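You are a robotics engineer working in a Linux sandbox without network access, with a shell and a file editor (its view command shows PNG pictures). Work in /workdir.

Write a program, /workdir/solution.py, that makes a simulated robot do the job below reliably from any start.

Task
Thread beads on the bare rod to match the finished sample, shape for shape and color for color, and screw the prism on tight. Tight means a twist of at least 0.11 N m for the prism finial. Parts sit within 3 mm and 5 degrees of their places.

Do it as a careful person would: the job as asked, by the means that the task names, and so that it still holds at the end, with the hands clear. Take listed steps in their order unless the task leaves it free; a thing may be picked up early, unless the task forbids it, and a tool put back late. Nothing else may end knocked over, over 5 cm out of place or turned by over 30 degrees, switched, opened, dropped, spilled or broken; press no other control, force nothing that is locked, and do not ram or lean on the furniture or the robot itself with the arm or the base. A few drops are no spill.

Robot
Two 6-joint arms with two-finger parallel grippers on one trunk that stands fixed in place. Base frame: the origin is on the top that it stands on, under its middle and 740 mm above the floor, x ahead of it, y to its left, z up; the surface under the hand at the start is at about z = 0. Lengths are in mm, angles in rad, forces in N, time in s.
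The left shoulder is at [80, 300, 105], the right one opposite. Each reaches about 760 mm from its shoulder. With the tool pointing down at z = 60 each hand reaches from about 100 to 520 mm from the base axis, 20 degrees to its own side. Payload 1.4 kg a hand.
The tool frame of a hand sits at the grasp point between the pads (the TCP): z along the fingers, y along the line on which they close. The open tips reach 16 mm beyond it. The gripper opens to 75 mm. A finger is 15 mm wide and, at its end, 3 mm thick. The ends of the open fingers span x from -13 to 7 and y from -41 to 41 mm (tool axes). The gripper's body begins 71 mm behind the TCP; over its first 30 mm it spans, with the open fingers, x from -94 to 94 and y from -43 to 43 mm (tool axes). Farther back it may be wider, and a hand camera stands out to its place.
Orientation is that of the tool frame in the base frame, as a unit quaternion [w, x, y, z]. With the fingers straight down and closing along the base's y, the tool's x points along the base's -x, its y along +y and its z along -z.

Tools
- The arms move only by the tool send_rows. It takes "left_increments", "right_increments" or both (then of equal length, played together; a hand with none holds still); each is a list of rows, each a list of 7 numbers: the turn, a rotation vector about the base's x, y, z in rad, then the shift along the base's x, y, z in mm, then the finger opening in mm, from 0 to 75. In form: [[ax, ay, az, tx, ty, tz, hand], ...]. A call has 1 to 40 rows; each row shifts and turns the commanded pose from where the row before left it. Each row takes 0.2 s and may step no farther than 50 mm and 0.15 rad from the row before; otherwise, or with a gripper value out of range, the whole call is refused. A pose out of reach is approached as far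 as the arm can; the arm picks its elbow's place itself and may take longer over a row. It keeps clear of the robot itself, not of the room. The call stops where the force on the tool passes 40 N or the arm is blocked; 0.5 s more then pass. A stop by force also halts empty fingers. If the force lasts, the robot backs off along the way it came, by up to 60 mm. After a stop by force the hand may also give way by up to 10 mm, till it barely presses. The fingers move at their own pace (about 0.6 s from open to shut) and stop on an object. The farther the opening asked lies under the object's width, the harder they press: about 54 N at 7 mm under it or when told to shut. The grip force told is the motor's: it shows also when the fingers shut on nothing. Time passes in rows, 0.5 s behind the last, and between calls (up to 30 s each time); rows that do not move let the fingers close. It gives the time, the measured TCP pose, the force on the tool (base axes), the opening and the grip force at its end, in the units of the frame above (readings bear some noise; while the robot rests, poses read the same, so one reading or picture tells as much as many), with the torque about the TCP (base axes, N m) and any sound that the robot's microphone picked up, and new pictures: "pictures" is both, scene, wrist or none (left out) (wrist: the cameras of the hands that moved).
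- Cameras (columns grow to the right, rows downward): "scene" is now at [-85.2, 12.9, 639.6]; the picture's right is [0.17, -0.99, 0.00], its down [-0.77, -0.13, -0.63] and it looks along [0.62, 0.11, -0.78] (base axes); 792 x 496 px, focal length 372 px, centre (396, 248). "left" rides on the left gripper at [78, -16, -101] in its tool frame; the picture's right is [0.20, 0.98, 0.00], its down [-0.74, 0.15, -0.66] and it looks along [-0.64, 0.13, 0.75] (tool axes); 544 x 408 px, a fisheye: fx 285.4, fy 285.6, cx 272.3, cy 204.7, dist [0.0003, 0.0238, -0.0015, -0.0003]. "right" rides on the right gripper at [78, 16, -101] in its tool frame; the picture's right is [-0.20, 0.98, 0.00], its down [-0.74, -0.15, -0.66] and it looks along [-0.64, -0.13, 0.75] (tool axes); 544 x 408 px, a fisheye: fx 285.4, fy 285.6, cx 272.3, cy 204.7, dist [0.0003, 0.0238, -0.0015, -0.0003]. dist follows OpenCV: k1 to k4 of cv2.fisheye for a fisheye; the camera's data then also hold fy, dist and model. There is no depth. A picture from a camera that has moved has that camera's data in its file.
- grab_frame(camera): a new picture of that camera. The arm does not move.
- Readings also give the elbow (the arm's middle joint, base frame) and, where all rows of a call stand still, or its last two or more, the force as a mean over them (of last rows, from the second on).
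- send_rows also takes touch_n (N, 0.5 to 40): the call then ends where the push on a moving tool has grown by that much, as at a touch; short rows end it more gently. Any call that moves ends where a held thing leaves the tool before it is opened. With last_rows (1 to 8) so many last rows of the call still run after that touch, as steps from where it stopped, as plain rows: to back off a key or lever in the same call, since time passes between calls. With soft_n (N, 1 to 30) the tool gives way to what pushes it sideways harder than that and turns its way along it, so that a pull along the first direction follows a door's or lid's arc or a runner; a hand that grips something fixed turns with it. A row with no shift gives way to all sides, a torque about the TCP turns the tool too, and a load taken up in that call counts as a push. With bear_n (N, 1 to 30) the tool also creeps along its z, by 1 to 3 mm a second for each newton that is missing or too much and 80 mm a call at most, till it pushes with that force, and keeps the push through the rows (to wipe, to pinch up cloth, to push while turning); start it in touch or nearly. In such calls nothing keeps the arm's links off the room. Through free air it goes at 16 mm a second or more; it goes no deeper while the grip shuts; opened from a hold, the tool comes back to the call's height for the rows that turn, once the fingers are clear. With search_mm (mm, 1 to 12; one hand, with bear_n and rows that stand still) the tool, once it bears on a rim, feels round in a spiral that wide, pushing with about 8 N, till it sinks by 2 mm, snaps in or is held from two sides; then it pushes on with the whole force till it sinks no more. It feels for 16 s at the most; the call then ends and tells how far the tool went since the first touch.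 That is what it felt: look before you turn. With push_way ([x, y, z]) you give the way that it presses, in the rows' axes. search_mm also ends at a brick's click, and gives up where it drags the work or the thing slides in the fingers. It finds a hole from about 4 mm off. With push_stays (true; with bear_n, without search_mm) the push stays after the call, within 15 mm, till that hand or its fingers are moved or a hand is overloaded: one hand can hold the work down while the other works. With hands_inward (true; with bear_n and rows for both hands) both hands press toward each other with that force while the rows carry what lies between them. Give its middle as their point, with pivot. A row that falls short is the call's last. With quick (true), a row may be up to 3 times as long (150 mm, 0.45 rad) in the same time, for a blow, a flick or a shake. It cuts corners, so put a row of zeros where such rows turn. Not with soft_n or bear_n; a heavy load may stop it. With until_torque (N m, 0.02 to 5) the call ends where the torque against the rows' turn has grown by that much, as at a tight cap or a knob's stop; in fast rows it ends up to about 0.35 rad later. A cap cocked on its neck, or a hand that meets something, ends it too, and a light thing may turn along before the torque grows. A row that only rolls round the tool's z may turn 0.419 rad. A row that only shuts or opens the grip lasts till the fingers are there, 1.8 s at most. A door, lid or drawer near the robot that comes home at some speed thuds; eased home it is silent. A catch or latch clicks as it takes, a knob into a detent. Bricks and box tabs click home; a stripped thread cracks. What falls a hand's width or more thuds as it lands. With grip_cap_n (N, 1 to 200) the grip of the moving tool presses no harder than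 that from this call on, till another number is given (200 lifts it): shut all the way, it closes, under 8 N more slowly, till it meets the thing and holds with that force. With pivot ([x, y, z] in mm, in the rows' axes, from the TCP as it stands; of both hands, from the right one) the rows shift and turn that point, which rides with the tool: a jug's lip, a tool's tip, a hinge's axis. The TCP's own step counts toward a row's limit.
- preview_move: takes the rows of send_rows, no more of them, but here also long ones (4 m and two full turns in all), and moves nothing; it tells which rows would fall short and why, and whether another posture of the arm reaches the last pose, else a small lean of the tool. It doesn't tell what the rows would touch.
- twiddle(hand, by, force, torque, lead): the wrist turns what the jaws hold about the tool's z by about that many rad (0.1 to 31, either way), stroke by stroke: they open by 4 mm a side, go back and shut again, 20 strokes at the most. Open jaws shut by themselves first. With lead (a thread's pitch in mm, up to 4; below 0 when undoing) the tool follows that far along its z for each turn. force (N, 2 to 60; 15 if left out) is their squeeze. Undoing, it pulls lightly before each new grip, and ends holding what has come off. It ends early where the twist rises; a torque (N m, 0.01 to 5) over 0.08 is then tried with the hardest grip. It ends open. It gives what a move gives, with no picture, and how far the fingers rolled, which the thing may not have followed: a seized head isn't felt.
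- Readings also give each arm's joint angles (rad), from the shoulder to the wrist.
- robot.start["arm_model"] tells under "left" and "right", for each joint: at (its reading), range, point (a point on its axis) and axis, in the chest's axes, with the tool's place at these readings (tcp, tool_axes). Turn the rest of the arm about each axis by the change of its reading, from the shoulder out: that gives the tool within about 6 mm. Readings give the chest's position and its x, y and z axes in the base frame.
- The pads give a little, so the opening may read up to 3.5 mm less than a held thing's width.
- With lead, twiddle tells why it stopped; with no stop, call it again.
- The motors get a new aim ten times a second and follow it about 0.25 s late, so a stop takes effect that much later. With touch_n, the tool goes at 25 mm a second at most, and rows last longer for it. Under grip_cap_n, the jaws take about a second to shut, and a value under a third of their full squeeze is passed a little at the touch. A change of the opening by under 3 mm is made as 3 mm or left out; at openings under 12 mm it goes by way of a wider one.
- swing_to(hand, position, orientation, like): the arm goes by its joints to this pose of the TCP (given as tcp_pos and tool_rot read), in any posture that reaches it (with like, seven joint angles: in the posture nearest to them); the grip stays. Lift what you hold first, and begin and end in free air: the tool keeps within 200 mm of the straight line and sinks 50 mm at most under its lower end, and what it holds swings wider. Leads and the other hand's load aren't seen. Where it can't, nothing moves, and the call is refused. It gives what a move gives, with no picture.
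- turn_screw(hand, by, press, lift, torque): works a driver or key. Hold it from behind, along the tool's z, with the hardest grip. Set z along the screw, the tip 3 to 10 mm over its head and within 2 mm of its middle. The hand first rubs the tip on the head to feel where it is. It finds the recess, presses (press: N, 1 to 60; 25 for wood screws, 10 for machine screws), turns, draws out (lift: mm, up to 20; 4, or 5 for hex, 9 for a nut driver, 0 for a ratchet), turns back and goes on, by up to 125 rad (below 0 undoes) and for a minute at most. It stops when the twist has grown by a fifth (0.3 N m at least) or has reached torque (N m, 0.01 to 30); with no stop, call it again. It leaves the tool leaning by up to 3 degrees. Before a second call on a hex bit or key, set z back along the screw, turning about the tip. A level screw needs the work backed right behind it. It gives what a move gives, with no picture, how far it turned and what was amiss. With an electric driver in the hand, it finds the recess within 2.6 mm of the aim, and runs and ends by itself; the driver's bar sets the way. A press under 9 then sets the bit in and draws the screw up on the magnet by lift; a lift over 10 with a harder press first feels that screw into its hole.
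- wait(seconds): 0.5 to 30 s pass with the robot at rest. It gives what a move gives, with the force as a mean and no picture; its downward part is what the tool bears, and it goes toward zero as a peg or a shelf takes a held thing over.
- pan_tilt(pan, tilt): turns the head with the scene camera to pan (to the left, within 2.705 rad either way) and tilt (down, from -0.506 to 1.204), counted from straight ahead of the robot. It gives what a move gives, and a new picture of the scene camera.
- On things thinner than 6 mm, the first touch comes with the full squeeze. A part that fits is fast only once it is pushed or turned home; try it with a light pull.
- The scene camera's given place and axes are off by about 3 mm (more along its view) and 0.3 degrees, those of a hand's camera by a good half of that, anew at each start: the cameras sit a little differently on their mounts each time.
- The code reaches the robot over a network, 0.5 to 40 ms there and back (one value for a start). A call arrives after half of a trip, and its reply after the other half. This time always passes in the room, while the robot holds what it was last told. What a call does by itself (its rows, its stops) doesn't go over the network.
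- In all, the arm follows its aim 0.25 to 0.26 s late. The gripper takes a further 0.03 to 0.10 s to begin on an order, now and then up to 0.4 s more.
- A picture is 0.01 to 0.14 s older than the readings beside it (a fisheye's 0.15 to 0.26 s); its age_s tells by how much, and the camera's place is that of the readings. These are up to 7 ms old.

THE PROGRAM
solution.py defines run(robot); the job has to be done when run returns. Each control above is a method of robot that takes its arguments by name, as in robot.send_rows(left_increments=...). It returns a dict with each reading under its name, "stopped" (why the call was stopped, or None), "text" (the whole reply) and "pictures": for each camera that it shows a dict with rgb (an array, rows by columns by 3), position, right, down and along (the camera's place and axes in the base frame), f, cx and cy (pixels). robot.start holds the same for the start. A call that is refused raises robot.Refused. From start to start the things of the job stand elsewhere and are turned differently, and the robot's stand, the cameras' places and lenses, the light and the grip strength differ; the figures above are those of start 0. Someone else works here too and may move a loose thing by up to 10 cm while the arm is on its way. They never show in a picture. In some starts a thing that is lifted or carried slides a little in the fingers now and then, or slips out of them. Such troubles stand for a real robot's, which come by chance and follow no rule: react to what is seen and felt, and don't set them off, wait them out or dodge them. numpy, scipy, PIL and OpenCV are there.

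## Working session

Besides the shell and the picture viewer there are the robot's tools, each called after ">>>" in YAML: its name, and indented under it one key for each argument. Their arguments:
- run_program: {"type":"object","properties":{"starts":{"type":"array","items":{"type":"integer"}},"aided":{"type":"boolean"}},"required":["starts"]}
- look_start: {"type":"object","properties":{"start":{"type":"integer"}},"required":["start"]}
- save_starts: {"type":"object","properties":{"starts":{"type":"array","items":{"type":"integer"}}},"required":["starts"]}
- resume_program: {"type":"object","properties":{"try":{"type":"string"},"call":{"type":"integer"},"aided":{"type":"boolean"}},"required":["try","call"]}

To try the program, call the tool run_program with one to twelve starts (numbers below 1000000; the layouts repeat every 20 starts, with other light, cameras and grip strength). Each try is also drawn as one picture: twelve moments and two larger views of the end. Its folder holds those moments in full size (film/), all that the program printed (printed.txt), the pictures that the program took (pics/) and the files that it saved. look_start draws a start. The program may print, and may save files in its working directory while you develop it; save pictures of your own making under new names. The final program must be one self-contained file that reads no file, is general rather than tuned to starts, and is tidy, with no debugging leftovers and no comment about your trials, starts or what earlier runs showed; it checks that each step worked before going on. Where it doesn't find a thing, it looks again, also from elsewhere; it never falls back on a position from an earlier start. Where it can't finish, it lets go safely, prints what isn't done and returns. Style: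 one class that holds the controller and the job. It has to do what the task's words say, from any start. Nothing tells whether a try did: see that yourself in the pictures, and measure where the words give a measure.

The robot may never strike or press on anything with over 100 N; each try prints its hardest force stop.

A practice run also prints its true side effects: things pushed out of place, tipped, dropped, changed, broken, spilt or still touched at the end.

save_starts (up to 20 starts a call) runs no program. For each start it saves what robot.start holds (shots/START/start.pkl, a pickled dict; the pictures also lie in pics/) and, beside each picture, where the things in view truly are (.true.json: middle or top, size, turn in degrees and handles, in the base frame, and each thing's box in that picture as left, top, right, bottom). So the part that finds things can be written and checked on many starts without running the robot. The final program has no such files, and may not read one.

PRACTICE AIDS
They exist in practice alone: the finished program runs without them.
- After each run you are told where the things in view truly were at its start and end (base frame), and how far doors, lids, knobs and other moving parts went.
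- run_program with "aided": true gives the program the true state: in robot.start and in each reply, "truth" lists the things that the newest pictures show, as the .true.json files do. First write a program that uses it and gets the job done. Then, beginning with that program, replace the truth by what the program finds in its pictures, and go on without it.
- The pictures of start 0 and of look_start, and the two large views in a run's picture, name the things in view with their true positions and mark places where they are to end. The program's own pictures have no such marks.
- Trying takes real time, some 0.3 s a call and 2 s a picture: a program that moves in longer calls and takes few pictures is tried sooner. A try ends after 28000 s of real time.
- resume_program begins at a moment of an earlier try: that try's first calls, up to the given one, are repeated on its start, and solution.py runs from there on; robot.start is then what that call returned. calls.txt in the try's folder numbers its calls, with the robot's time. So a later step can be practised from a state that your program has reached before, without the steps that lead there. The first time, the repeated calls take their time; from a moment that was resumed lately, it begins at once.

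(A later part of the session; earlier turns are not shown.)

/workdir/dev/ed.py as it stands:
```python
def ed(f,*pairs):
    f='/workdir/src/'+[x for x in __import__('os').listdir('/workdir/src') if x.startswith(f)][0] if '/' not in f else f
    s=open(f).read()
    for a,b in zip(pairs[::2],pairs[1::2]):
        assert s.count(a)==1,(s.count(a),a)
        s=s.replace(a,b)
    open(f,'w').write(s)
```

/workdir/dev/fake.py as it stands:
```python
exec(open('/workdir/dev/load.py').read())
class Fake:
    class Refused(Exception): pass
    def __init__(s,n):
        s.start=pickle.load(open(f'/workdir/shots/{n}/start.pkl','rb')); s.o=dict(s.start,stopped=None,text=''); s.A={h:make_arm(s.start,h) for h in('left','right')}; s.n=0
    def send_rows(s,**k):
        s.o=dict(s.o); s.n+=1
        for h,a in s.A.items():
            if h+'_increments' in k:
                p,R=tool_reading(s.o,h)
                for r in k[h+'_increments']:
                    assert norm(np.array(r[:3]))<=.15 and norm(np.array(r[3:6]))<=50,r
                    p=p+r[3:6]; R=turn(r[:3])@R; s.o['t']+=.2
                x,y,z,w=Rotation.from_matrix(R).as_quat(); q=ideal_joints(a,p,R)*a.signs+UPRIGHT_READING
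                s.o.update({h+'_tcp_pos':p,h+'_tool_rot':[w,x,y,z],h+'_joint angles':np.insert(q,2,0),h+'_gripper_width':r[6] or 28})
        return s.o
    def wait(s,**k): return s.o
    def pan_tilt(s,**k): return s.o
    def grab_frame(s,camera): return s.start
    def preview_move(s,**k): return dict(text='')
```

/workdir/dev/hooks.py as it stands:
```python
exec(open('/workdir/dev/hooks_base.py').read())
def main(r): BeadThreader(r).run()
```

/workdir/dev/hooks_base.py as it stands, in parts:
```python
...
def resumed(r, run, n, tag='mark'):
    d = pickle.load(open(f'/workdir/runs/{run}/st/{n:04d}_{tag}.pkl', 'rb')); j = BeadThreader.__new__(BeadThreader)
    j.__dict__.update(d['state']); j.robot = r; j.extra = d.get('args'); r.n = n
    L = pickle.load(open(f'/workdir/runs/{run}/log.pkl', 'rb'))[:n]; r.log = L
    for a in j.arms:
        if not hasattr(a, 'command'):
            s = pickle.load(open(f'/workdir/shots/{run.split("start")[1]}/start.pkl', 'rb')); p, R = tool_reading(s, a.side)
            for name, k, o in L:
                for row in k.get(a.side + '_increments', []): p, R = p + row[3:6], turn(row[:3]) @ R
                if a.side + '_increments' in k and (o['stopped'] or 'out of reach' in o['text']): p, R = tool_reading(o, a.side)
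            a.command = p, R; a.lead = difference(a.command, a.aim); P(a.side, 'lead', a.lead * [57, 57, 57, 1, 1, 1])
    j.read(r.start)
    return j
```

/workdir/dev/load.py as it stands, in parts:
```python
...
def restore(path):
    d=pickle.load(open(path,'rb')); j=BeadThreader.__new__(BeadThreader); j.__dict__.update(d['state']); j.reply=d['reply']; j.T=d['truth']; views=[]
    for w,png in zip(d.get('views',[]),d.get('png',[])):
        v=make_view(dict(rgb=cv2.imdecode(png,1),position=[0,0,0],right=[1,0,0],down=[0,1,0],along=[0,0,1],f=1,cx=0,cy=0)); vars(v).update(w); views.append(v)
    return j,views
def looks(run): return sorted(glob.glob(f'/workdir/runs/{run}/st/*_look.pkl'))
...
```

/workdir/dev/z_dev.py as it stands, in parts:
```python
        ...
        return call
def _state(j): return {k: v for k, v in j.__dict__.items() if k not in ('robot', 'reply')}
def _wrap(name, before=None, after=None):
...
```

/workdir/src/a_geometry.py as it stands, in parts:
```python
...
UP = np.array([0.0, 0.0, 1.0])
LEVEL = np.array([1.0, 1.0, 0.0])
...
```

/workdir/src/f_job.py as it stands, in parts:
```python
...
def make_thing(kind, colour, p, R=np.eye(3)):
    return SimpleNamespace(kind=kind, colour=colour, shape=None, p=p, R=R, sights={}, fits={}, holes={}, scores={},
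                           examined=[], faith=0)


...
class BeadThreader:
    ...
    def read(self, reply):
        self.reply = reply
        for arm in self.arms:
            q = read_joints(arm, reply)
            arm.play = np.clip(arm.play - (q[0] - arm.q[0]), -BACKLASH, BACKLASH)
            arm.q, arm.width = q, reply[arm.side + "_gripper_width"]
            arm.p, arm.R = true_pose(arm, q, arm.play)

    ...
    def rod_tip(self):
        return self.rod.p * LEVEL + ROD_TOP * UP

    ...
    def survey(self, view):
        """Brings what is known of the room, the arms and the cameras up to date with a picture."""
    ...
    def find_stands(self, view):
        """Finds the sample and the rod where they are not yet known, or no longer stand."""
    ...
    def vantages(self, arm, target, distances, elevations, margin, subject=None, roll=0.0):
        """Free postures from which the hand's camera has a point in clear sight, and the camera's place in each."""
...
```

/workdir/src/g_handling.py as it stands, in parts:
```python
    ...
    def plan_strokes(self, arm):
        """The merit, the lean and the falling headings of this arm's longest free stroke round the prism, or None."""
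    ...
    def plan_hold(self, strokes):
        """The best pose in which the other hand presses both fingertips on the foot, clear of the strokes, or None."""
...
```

>>> run_program:
  starts: [25,30,36,32,39,51,33,34]
  aided: true

```text
start 25: the program ran to its end; ended at 2300 s after 1193 calls; force stops 0; side effects: none; picture: runs/028_start25/film.png
truly, at the start (base frame, mm): marble foot middle [378.0, -172.0, 132.0], turned 58.0 degrees; flat onyx bead middle [140.0, -85.0, 7.0], turned -12.0 degrees; round amethyst bead middle [138.0, -11.0, 14.0], turned 180.0 degrees; flat moonstone bead middle [162.0, 80.0, 7.0], turned -27.0 degrees; faceted lapis bead middle [283.0, 51.0, 13.0], turned 7.0 degrees; cube amber bead middle [80.0, 132.0, 11.0], turned -69.0 degrees; barrel jade bead middle [251.0, -48.0, 13.0], turned -105.0 degrees; flat moonstone bead middle [193.0, 294.0, 7.0], turned -167.0 degrees; round rose quartz bead middle [441.0, 57.0, 14.0], turned 110.0 degrees; cube lapis bead middle [324.0, 375.0, 11.0], turned -159.0 degrees; faceted amethyst bead middle [348.0, 61.0, 13.0], turned 140.0 degrees; prism finial middle [370.0, 206.0, 17.0], turned -75.0 degrees; bangle bar middle [372.0, -410.0, 23.0], turned -88.0 degrees; square post middle [292.0, -370.0, 14.0], turned 4.0 degrees; finished sample middle [514.0, 173.0, 158.0], turned -108.0 degrees; barrel amber bead middle [223.0, 239.0, 13.0], turned -53.0 degrees
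truly, at the end (base frame, mm): marble foot middle [379.0, -149.0, 132.0], turned -1.0 degrees; flat onyx bead middle [379.0, -150.0, 43.0], turned -60.0 degrees; round amethyst bead middle [378.0, -150.0, 64.0], turned 93.0 degrees; flat moonstone bead middle [379.0, -150.0, 172.0], turned -145.0 degrees; faceted lapis bead middle [379.0, -149.0, 105.0], turned -60.0 degrees; cube amber bead middle [379.0, -149.0, 128.0], turned 95.0 degrees; barrel jade bead middle [378.0, -150.0, 152.0], turned 157.0 degrees; flat moonstone bead middle [379.0, -149.0, 85.0], turned 34.0 degrees; round rose quartz bead middle [379.0, -150.0, 193.0], turned 3.0 degrees; cube lapis bead middle [379.0, -150.0, 218.0], turned 92.0 degrees; faceted amethyst bead middle [379.0, -150.0, 241.0], turned 24.0 degrees; prism finial middle [379.0, -149.0, 284.0], turned 175.0 degrees; bangle bar middle [372.0, -410.0, 23.0], turned -88.0 degrees; square post middle [292.0, -370.0, 14.0], turned 4.0 degrees; short ring cone middle [217.0, -372.0, 26.0], turned -90.0 degrees; short ring cone middle [212.0, -440.0, 26.0], turned -90.0 degrees
The sample, from the bottom: flat black, round violet, flat white, faceted blue, cube amber, barrel green, flat white, round pink, cube blue, faceted violet
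A setback: the prism would not go on the rod.
Done: the beads match the sample and the prism is screwed on tight.

start 30: the program did not end by itself; ended at 14 s after 7 calls; force stops 0; side effects: none; picture: runs/028_start30/film.png
truly, at the start (base frame, mm): marble foot middle [323.0, 370.0, 132.0], turned -25.0 degrees; flat onyx bead middle [154.0, -254.0, 7.0], turned -44.0 degrees; round amethyst bead middle [282.0, -109.0, 14.0], turned -164.0 degrees; flat moonstone bead middle [479.0, -122.0, 7.0], turned -12.0 degrees; faceted lapis bead middle [203.0, 179.0, 13.0], turned 92.0 degrees; cube amber bead middle [187.0, 93.0, 11.0], turned 107.0 degrees; barrel jade bead middle [151.0, -62.0, 13.0], turned -30.0 degrees; flat moonstone bead middle [61.0, 155.0, 7.0], turned 158.0 degrees; round rose quartz bead middle [497.0, -30.0, 14.0], turned 78.0 degrees; cube lapis bead middle [354.0, 144.0, 11.0], turned -3.0 degrees; faceted amethyst bead middle [205.0, -90.0, 13.0], turned -3.0 degrees; prism finial middle [245.0, -1.0, 17.0], turned -53.0 degrees; square post middle [342.0, -420.0, 14.0], turned 4.0 degrees; medium ring cone middle [262.0, -355.0, 34.0], turned -90.0 degrees; barrel amber bead middle [273.0, 189.0, 13.0], turned -53.0 degrees; bangle bar middle [422.0, -460.0, 23.0], turned -88.0 degrees
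truly, at the end (base frame, mm): marble foot middle [323.0, 370.0, 132.0], turned -25.0 degrees; flat onyx bead middle [154.0, -254.0, 7.0], turned -44.0 degrees; round amethyst bead middle [282.0, -109.0, 14.0], turned -164.0 degrees; flat moonstone bead middle [479.0, -122.0, 7.0], turned -12.0 degrees; faceted lapis bead middle [203.0, 179.0, 13.0], turned 92.0 degrees; cube amber bead middle [187.0, 93.0, 11.0], turned 107.0 degrees; barrel jade bead middle [151.0, -62.0, 13.0], turned -30.0 degrees; flat moonstone bead middle [61.0, 155.0, 7.0], turned 158.0 degrees; round rose quartz bead middle [497.0, -30.0, 14.0], turned 78.0 degrees; cube lapis bead middle [354.0, 144.0, 11.0], turned -3.0 degrees; faceted amethyst bead middle [205.0, -90.0, 13.0], turned -3.0 degrees; prism finial middle [245.0, -1.0, 17.0], turned -53.0 degrees; medium ring cone middle [262.0, -355.0, 34.0], turned -90.0 degrees; square post middle [342.0, -420.0, 14.0], turned 4.0 degrees; short ring cone middle [267.0, -422.0, 26.0], turned -90.0 degrees; bangle bar middle [422.0, -460.0, 23.0], turned -88.0 degrees

start 36: the program did not end by itself; ended at 15 s after 7 calls; force stops 0; side effects: none; picture: runs/028_start36/film.png
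truly, at the start (base frame, mm): marble foot middle [310.0, -33.0, 132.0], turned -89.0 degrees; flat onyx bead middle [139.0, 126.0, 7.0], turned -69.0 degrees; round amethyst bead middle [260.0, 185.0, 14.0], turned 143.0 degrees; flat moonstone bead middle [306.0, -139.0, 7.0], turned -55.0 degrees; faceted lapis bead middle [469.0, 319.0, 13.0], turned -155.0 degrees; cube amber bead middle [154.0, -29.0, 11.0], turned 22.0 degrees; barrel jade bead middle [472.0, -55.0, 13.0], turned 10.0 degrees; flat moonstone bead middle [236.0, 127.0, 7.0], turned -84.0 degrees; round rose quartz bead middle [134.0, 44.0, 14.0], turned -47.0 degrees; cube lapis bead middle [248.0, 249.0, 11.0], turned -62.0 degrees; faceted amethyst bead middle [416.0, -6.0, 13.0], turned -72.0 degrees; prism finial middle [87.0, -174.0, 17.0], turned 3.0 degrees; medium ring cone middle [312.0, -405.0, 34.0], turned -90.0 degrees; finished sample middle [491.0, 144.0, 158.0], turned -125.0 degrees; barrel amber bead middle [323.0, 139.0, 13.0], turned -53.0 degrees; square post middle [392.0, -470.0, 14.0], turned 4.0 degrees
truly, at the end (base frame, mm): marble foot middle [310.0, -33.0, 132.0], turned -89.0 degrees; flat onyx bead middle [139.0, 126.0, 7.0], turned -69.0 degrees; round amethyst bead middle [260.0, 185.0, 14.0], turned 143.0 degrees; flat moonstone bead middle [306.0, -139.0, 7.0], turned -55.0 degrees; faceted lapis bead middle [469.0, 319.0, 13.0], turned -155.0 degrees; cube amber bead middle [154.0, -29.0, 11.0], turned 22.0 degrees; barrel jade bead middle [472.0, -55.0, 13.0], turned 10.0 degrees; flat moonstone bead middle [236.0, 127.0, 7.0], turned -84.0 degrees; round rose quartz bead middle [134.0, 44.0, 14.0], turned -47.0 degrees; cube lapis bead middle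 [248.0, 249.0, 11.0], turned -62.0 degrees; faceted amethyst bead middle [416.0, -6.0, 13.0], turned -72.0 degrees; prism finial middle [87.0, -174.0, 17.0], turned 3.0 degrees; medium ring cone middle [312.0, -405.0, 34.0], turned -90.0 degrees; medium ring cone middle [242.0, -440.0, 34.0], turned -90.0 degrees; short ring cone middle [317.0, -472.0, 26.0], turned -90.0 degrees; tall ring cone middle [242.0, -510.0, 42.0], turned -90.0 degrees

start 32: the program did not end by itself; ended at 14 s after 7 calls; force stops 0; side effects: none; picture: runs/028_start32/film.png
truly, at the start (base frame, mm): marble foot middle [217.0, -109.0, 132.0], turned 109.0 degrees; flat onyx bead middle [390.0, -187.0, 7.0], turned -1.0 degrees; round amethyst bead middle [331.0, -69.0, 14.0], turned -163.0 degrees; flat moonstone bead middle [149.0, -246.0, 7.0], turned -45.0 degrees; faceted lapis bead middle [162.0, 133.0, 13.0], turned 87.0 degrees; cube amber bead middle [353.0, 20.0, 11.0], turned 53.0 degrees; barrel jade bead middle [106.0, -179.0, 13.0], turned 2.0 degrees; flat moonstone bead middle [166.0, 71.0, 7.0], turned -69.0 degrees; round rose quartz bead middle [30.0, -123.0, 14.0], turned -63.0 degrees; cube lapis bead middle [102.0, 35.0, 11.0], turned 124.0 degrees; faceted amethyst bead middle [237.0, -255.0, 13.0], turned -100.0 degrees; prism finial middle [273.0, 124.0, 17.0], turned 161.0 degrees; round jade bead middle [304.0, -218.0, 14.0], turned -154.0 degrees; supply carton middle [557.0, 340.0, 40.0], turned -86.0 degrees; finished sample middle [501.0, 42.0, 158.0], turned -79.0 degrees; medium ring cone middle [212.0, -505.0, 34.0], turned -90.0 degrees
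truly, at the end (base frame, mm): marble foot middle [217.0, -109.0, 132.0], turned 109.0 degrees; flat onyx bead middle [390.0, -187.0, 7.0], turned -1.0 degrees; round amethyst bead middle [331.0, -69.0, 14.0], turned -163.0 degrees; flat moonstone bead middle [149.0, -246.0, 7.0], turned -45.0 degrees; faceted lapis bead middle [162.0, 133.0, 13.0], turned 87.0 degrees; cube amber bead middle [353.0, 20.0, 11.0], turned 53.0 degrees; barrel jade bead middle [106.0, -179.0, 13.0], turned 2.0 degrees; flat moonstone bead middle [166.0, 71.0, 7.0], turned -69.0 degrees; round rose quartz bead middle [30.0, -123.0, 14.0], turned -63.0 degrees; cube lapis bead middle [102.0, 35.0, 11.0], turned 124.0 degrees; faceted amethyst bead middle [237.0, -255.0, 13.0], turned -100.0 degrees; prism finial middle [273.0, 124.0, 17.0], turned 161.0 degrees

start 39: the program did not end by itself; ended at 16 s after 7 calls; force stops 0; side effects: none; picture: runs/028_start39/film.png
truly, at the start (base frame, mm): marble foot middle [305.0, -22.0, 132.0], turned -90.0 degrees; flat onyx bead middle [233.0, 159.0, 7.0], turned -170.0 degrees; round amethyst bead middle [334.0, 293.0, 14.0], turned -25.0 degrees; flat moonstone bead middle [133.0, -175.0, 7.0], turned 123.0 degrees; faceted lapis bead middle [503.0, -104.0, 13.0], turned -28.0 degrees; cube amber bead middle [184.0, -35.0, 11.0], turned -178.0 degrees; barrel jade bead middle [194.0, -88.0, 13.0], turned -117.0 degrees; flat moonstone bead middle [403.0, 15.0, 7.0], turned 130.0 degrees; round rose quartz bead middle [261.0, -187.0, 14.0], turned -158.0 degrees; cube lapis bead middle [148.0, 225.0, 11.0], turned 130.0 degrees; faceted amethyst bead middle [283.0, -278.0, 13.0], turned 43.0 degrees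; prism finial middle [197.0, 58.0, 17.0], turned 175.0 degrees; finished sample middle [500.0, 183.0, 158.0], turned -113.0 degrees; medium ring cone middle [312.0, -405.0, 34.0], turned -90.0 degrees; barrel amber bead middle [323.0, 139.0, 13.0], turned -53.0 degrees; square post middle [392.0, -470.0, 14.0], turned 4.0 degrees
truly, at the end (base frame, mm): marble foot middle [305.0, -22.0, 132.0], turned -90.0 degrees; flat onyx bead middle [233.0, 159.0, 7.0], turned -170.0 degrees; round amethyst bead middle [334.0, 293.0, 14.0], turned -25.0 degrees; flat moonstone bead middle [133.0, -175.0, 7.0], turned 123.0 degrees; faceted lapis bead middle [503.0, -104.0, 13.0], turned -28.0 degrees; cube amber bead middle [184.0, -35.0, 11.0], turned -178.0 degrees; barrel jade bead middle [194.0, -88.0, 13.0], turned -117.0 degrees; flat moonstone bead middle [403.0, 15.0, 7.0], turned 130.0 degrees; round rose quartz bead middle [261.0, -187.0, 14.0], turned -158.0 degrees; cube lapis bead middle [148.0, 225.0, 11.0], turned 130.0 degrees; faceted amethyst bead middle [283.0, -278.0, 13.0], turned 43.0 degrees; prism finial middle [197.0, 58.0, 17.0], turned 175.0 degrees; medium ring cone middle [312.0, -405.0, 34.0], turned -90.0 degrees; medium ring cone middle [242.0, -440.0, 34.0], turned -90.0 degrees; short ring cone middle [317.0, -472.0, 26.0], turned -90.0 degrees; square post middle [392.0, -470.0, 14.0], turned 4.0 degrees

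start 51: the program did not end by itself; ended at 15 s after 7 calls; force stops 0; side effects: none; picture: runs/028_start51/film.png
truly, at the start (base frame, mm): marble foot middle [304.0, 40.0, 132.0], turned 76.0 degrees; flat onyx bead middle [277.0, -143.0, 7.0], turned 17.0 degrees; round amethyst bead middle [309.0, -72.0, 14.0], turned -19.0 degrees; flat moonstone bead middle [513.0, -116.0, 7.0], turned -136.0 degrees; faceted lapis bead middle [477.0, 29.0, 13.0], turned 10.0 degrees; cube amber bead middle [386.0, 329.0, 11.0], turned 19.0 degrees; barrel jade bead middle [343.0, -126.0, 13.0], turned 30.0 degrees; flat moonstone bead middle [164.0, 124.0, 7.0], turned -158.0 degrees; round rose quartz bead middle [356.0, -211.0, 14.0], turned -91.0 degrees; cube lapis bead middle [322.0, 235.0, 11.0], turned 95.0 degrees; faceted amethyst bead middle [108.0, 28.0, 13.0], turned -48.0 degrees; prism finial middle [178.0, 312.0, 17.0], turned 47.0 degrees; finished sample middle [472.0, 174.0, 158.0], turned -55.0 degrees; medium ring cone middle [312.0, -405.0, 34.0], turned -90.0 degrees; barrel amber bead middle [323.0, 139.0, 13.0], turned -53.0 degrees; square post middle [392.0, -470.0, 14.0], turned 4.0 degrees
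truly, at the end (base frame, mm): marble foot middle [304.0, 40.0, 132.0], turned 76.0 degrees; flat onyx bead middle [277.0, -143.0, 7.0], turned 17.0 degrees; round amethyst bead middle [309.0, -72.0, 14.0], turned -19.0 degrees; flat moonstone bead middle [513.0, -116.0, 7.0], turned -136.0 degrees; faceted lapis bead middle [477.0, 29.0, 13.0], turned 10.0 degrees; cube amber bead middle [386.0, 329.0, 11.0], turned 19.0 degrees; barrel jade bead middle [343.0, -126.0, 13.0], turned 30.0 degrees; flat moonstone bead middle [164.0, 124.0, 7.0], turned -158.0 degrees; round rose quartz bead middle [356.0, -211.0, 14.0], turned -91.0 degrees; cube lapis bead middle [322.0, 235.0, 11.0], turned 95.0 degrees; faceted amethyst bead middle [108.0, 28.0, 13.0], turned -48.0 degrees; prism finial middle [178.0, 312.0, 17.0], turned 47.0 degrees; medium ring cone middle [312.0, -405.0, 34.0], turned -90.0 degrees; medium ring cone middle [242.0, -440.0, 34.0], turned -90.0 degrees; short ring cone middle [317.0, -472.0, 26.0], turned -90.0 degrees; tall ring cone middle [242.0, -510.0, 42.0], turned -90.0 degrees

start 33: the program ran to its end; ended at 2164 s after 1088 calls; force stops 0; side effects: none; picture: runs/028_start33/film.png
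truly, at the start (base frame, mm): marble foot middle [347.0, 4.0, 132.0], turned -68.0 degrees; flat onyx bead middle [185.0, 51.0, 7.0], turned -51.0 degrees; round amethyst bead middle [236.0, 133.0, 14.0], turned -32.0 degrees; flat moonstone bead middle [205.0, -130.0, 7.0], turned 59.0 degrees; faceted lapis bead middle [475.0, 82.0, 13.0], turned 167.0 degrees; cube amber bead middle [468.0, 145.0, 11.0], turned 53.0 degrees; barrel jade bead middle [245.0, -38.0, 13.0], turned -10.0 degrees; flat moonstone bead middle [364.0, 210.0, 7.0], turned -98.0 degrees; round rose quartz bead middle [119.0, -13.0, 14.0], turned 101.0 degrees; cube lapis bead middle [136.0, 197.0, 11.0], turned 31.0 degrees; faceted amethyst bead middle [539.0, -73.0, 13.0], turned -84.0 degrees; prism finial middle [130.0, -163.0, 17.0], turned -85.0 degrees; medium ring cone middle [312.0, -405.0, 34.0], turned -90.0 degrees; barrel amber bead middle [323.0, 139.0, 13.0], turned -53.0 degrees; square post middle [392.0, -470.0, 14.0], turned 4.0 degrees; round jade bead middle [404.0, -118.0, 14.0], turned -154.0 degrees
truly, at the end (base frame, mm): marble foot middle [360.0, 12.0, 132.0], turned -118.0 degrees; flat onyx bead middle [360.0, 12.0, 43.0], turned -108.0 degrees; round amethyst bead middle [360.0, 12.0, 64.0], turned -108.0 degrees; flat moonstone bead middle [360.0, 12.0, 172.0], turned 49.0 degrees; faceted lapis bead middle [360.0, 12.0, 105.0], turned 178.0 degrees; cube amber bead middle [360.0, 12.0, 128.0], turned -15.0 degrees; barrel jade bead middle [360.0, 12.0, 152.0], turned -32.0 degrees; flat moonstone bead middle [360.0, 12.0, 85.0], turned -162.0 degrees; round rose quartz bead middle [360.0, 12.0, 193.0], turned 88.0 degrees; cube lapis bead middle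 [360.0, 12.0, 218.0], turned 37.0 degrees; faceted amethyst bead middle [360.0, 12.0, 241.0], turned -120.0 degrees; prism finial middle [360.0, 12.0, 284.0], turned 75.0 degrees; medium ring cone middle [312.0, -405.0, 34.0], turned -90.0 degrees; medium ring cone middle [242.0, -440.0, 34.0], turned -90.0 degrees; short ring cone middle [317.0, -472.0, 26.0], turned -90.0 degrees; square post middle [392.0, -470.0, 14.0], turned 4.0 degrees
The sample, from the bottom: flat black, round violet, flat white, faceted blue, cube amber, barrel green, flat white, round pink, cube blue, faceted violet
Done: the beads match the sample and the prism is screwed on tight.

start 34: the program ran to its end; ended at 2148 s after 1095 calls; force stops 0; side effects: none; picture: runs/028_start34/film.png
truly, at the start (base frame, mm): marble foot middle [303.0, 72.0, 132.0], turned 122.0 degrees; flat onyx bead middle [481.0, 15.0, 7.0], turned -59.0 degrees; round amethyst bead middle [441.0, -155.0, 14.0], turned -127.0 degrees; flat moonstone bead middle [159.0, -247.0, 7.0], turned 18.0 degrees; faceted lapis bead middle [249.0, -92.0, 13.0], turned 156.0 degrees; cube amber bead middle [89.0, 148.0, 11.0], turned -34.0 degrees; barrel jade bead middle [119.0, -38.0, 13.0], turned 38.0 degrees; flat moonstone bead middle [500.0, 90.0, 7.0], turned 141.0 degrees; round rose quartz bead middle [219.0, 211.0, 14.0], turned 167.0 degrees; cube lapis bead middle [372.0, 187.0, 11.0], turned 80.0 degrees; faceted amethyst bead middle [344.0, -178.0, 13.0], turned -140.0 degrees; prism finial middle [97.0, 73.0, 17.0], turned 80.0 degrees; finished sample middle [517.0, 238.0, 158.0], turned -86.0 degrees; square post middle [342.0, -420.0, 14.0], turned 4.0 degrees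; medium ring cone middle [262.0, -355.0, 34.0], turned -90.0 degrees; bangle bar middle [422.0, -460.0, 23.0], turned -88.0 degrees
truly, at the end (base frame, mm): marble foot middle [280.0, 83.0, 132.0], turned 92.0 degrees; flat onyx bead middle [281.0, 83.0, 43.0], turned -31.0 degrees; round amethyst bead middle [280.0, 83.0, 64.0], turned -144.0 degrees; flat moonstone bead middle [280.0, 83.0, 172.0], turned 81.0 degrees; faceted lapis bead middle [280.0, 83.0, 105.0], turned 92.0 degrees; cube amber bead middle [280.0, 83.0, 128.0], turned -111.0 degrees; barrel jade bead middle [280.0, 83.0, 152.0], turned 75.0 degrees; flat moonstone bead middle [280.0, 83.0, 85.0], turned 107.0 degrees; round rose quartz bead middle [280.0, 83.0, 193.0], turned 146.0 degrees; cube lapis bead middle [280.0, 83.0, 217.0], turned 55.0 degrees; faceted amethyst bead middle [280.0, 83.0, 241.0], turned -148.0 degrees; prism finial middle [280.0, 83.0, 284.0], turned -99.0 degrees; square post middle [342.0, -420.0, 14.0], turned 4.0 degrees; medium ring cone middle [262.0, -355.0, 34.0], turned -90.0 degrees; short ring cone middle [267.0, -422.0, 26.0], turned -90.0 degrees; bangle bar middle [422.0, -460.0, 23.0], turned -88.0 degrees
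The sample, from the bottom: flat black, round violet, flat white, faceted blue, cube amber, barrel green, flat white, round pink, cube blue, faceted violet
A setback: the fingers did not get hold of the flat black bead.
Done: the beads match the sample and the prism is screwed on tight.
```

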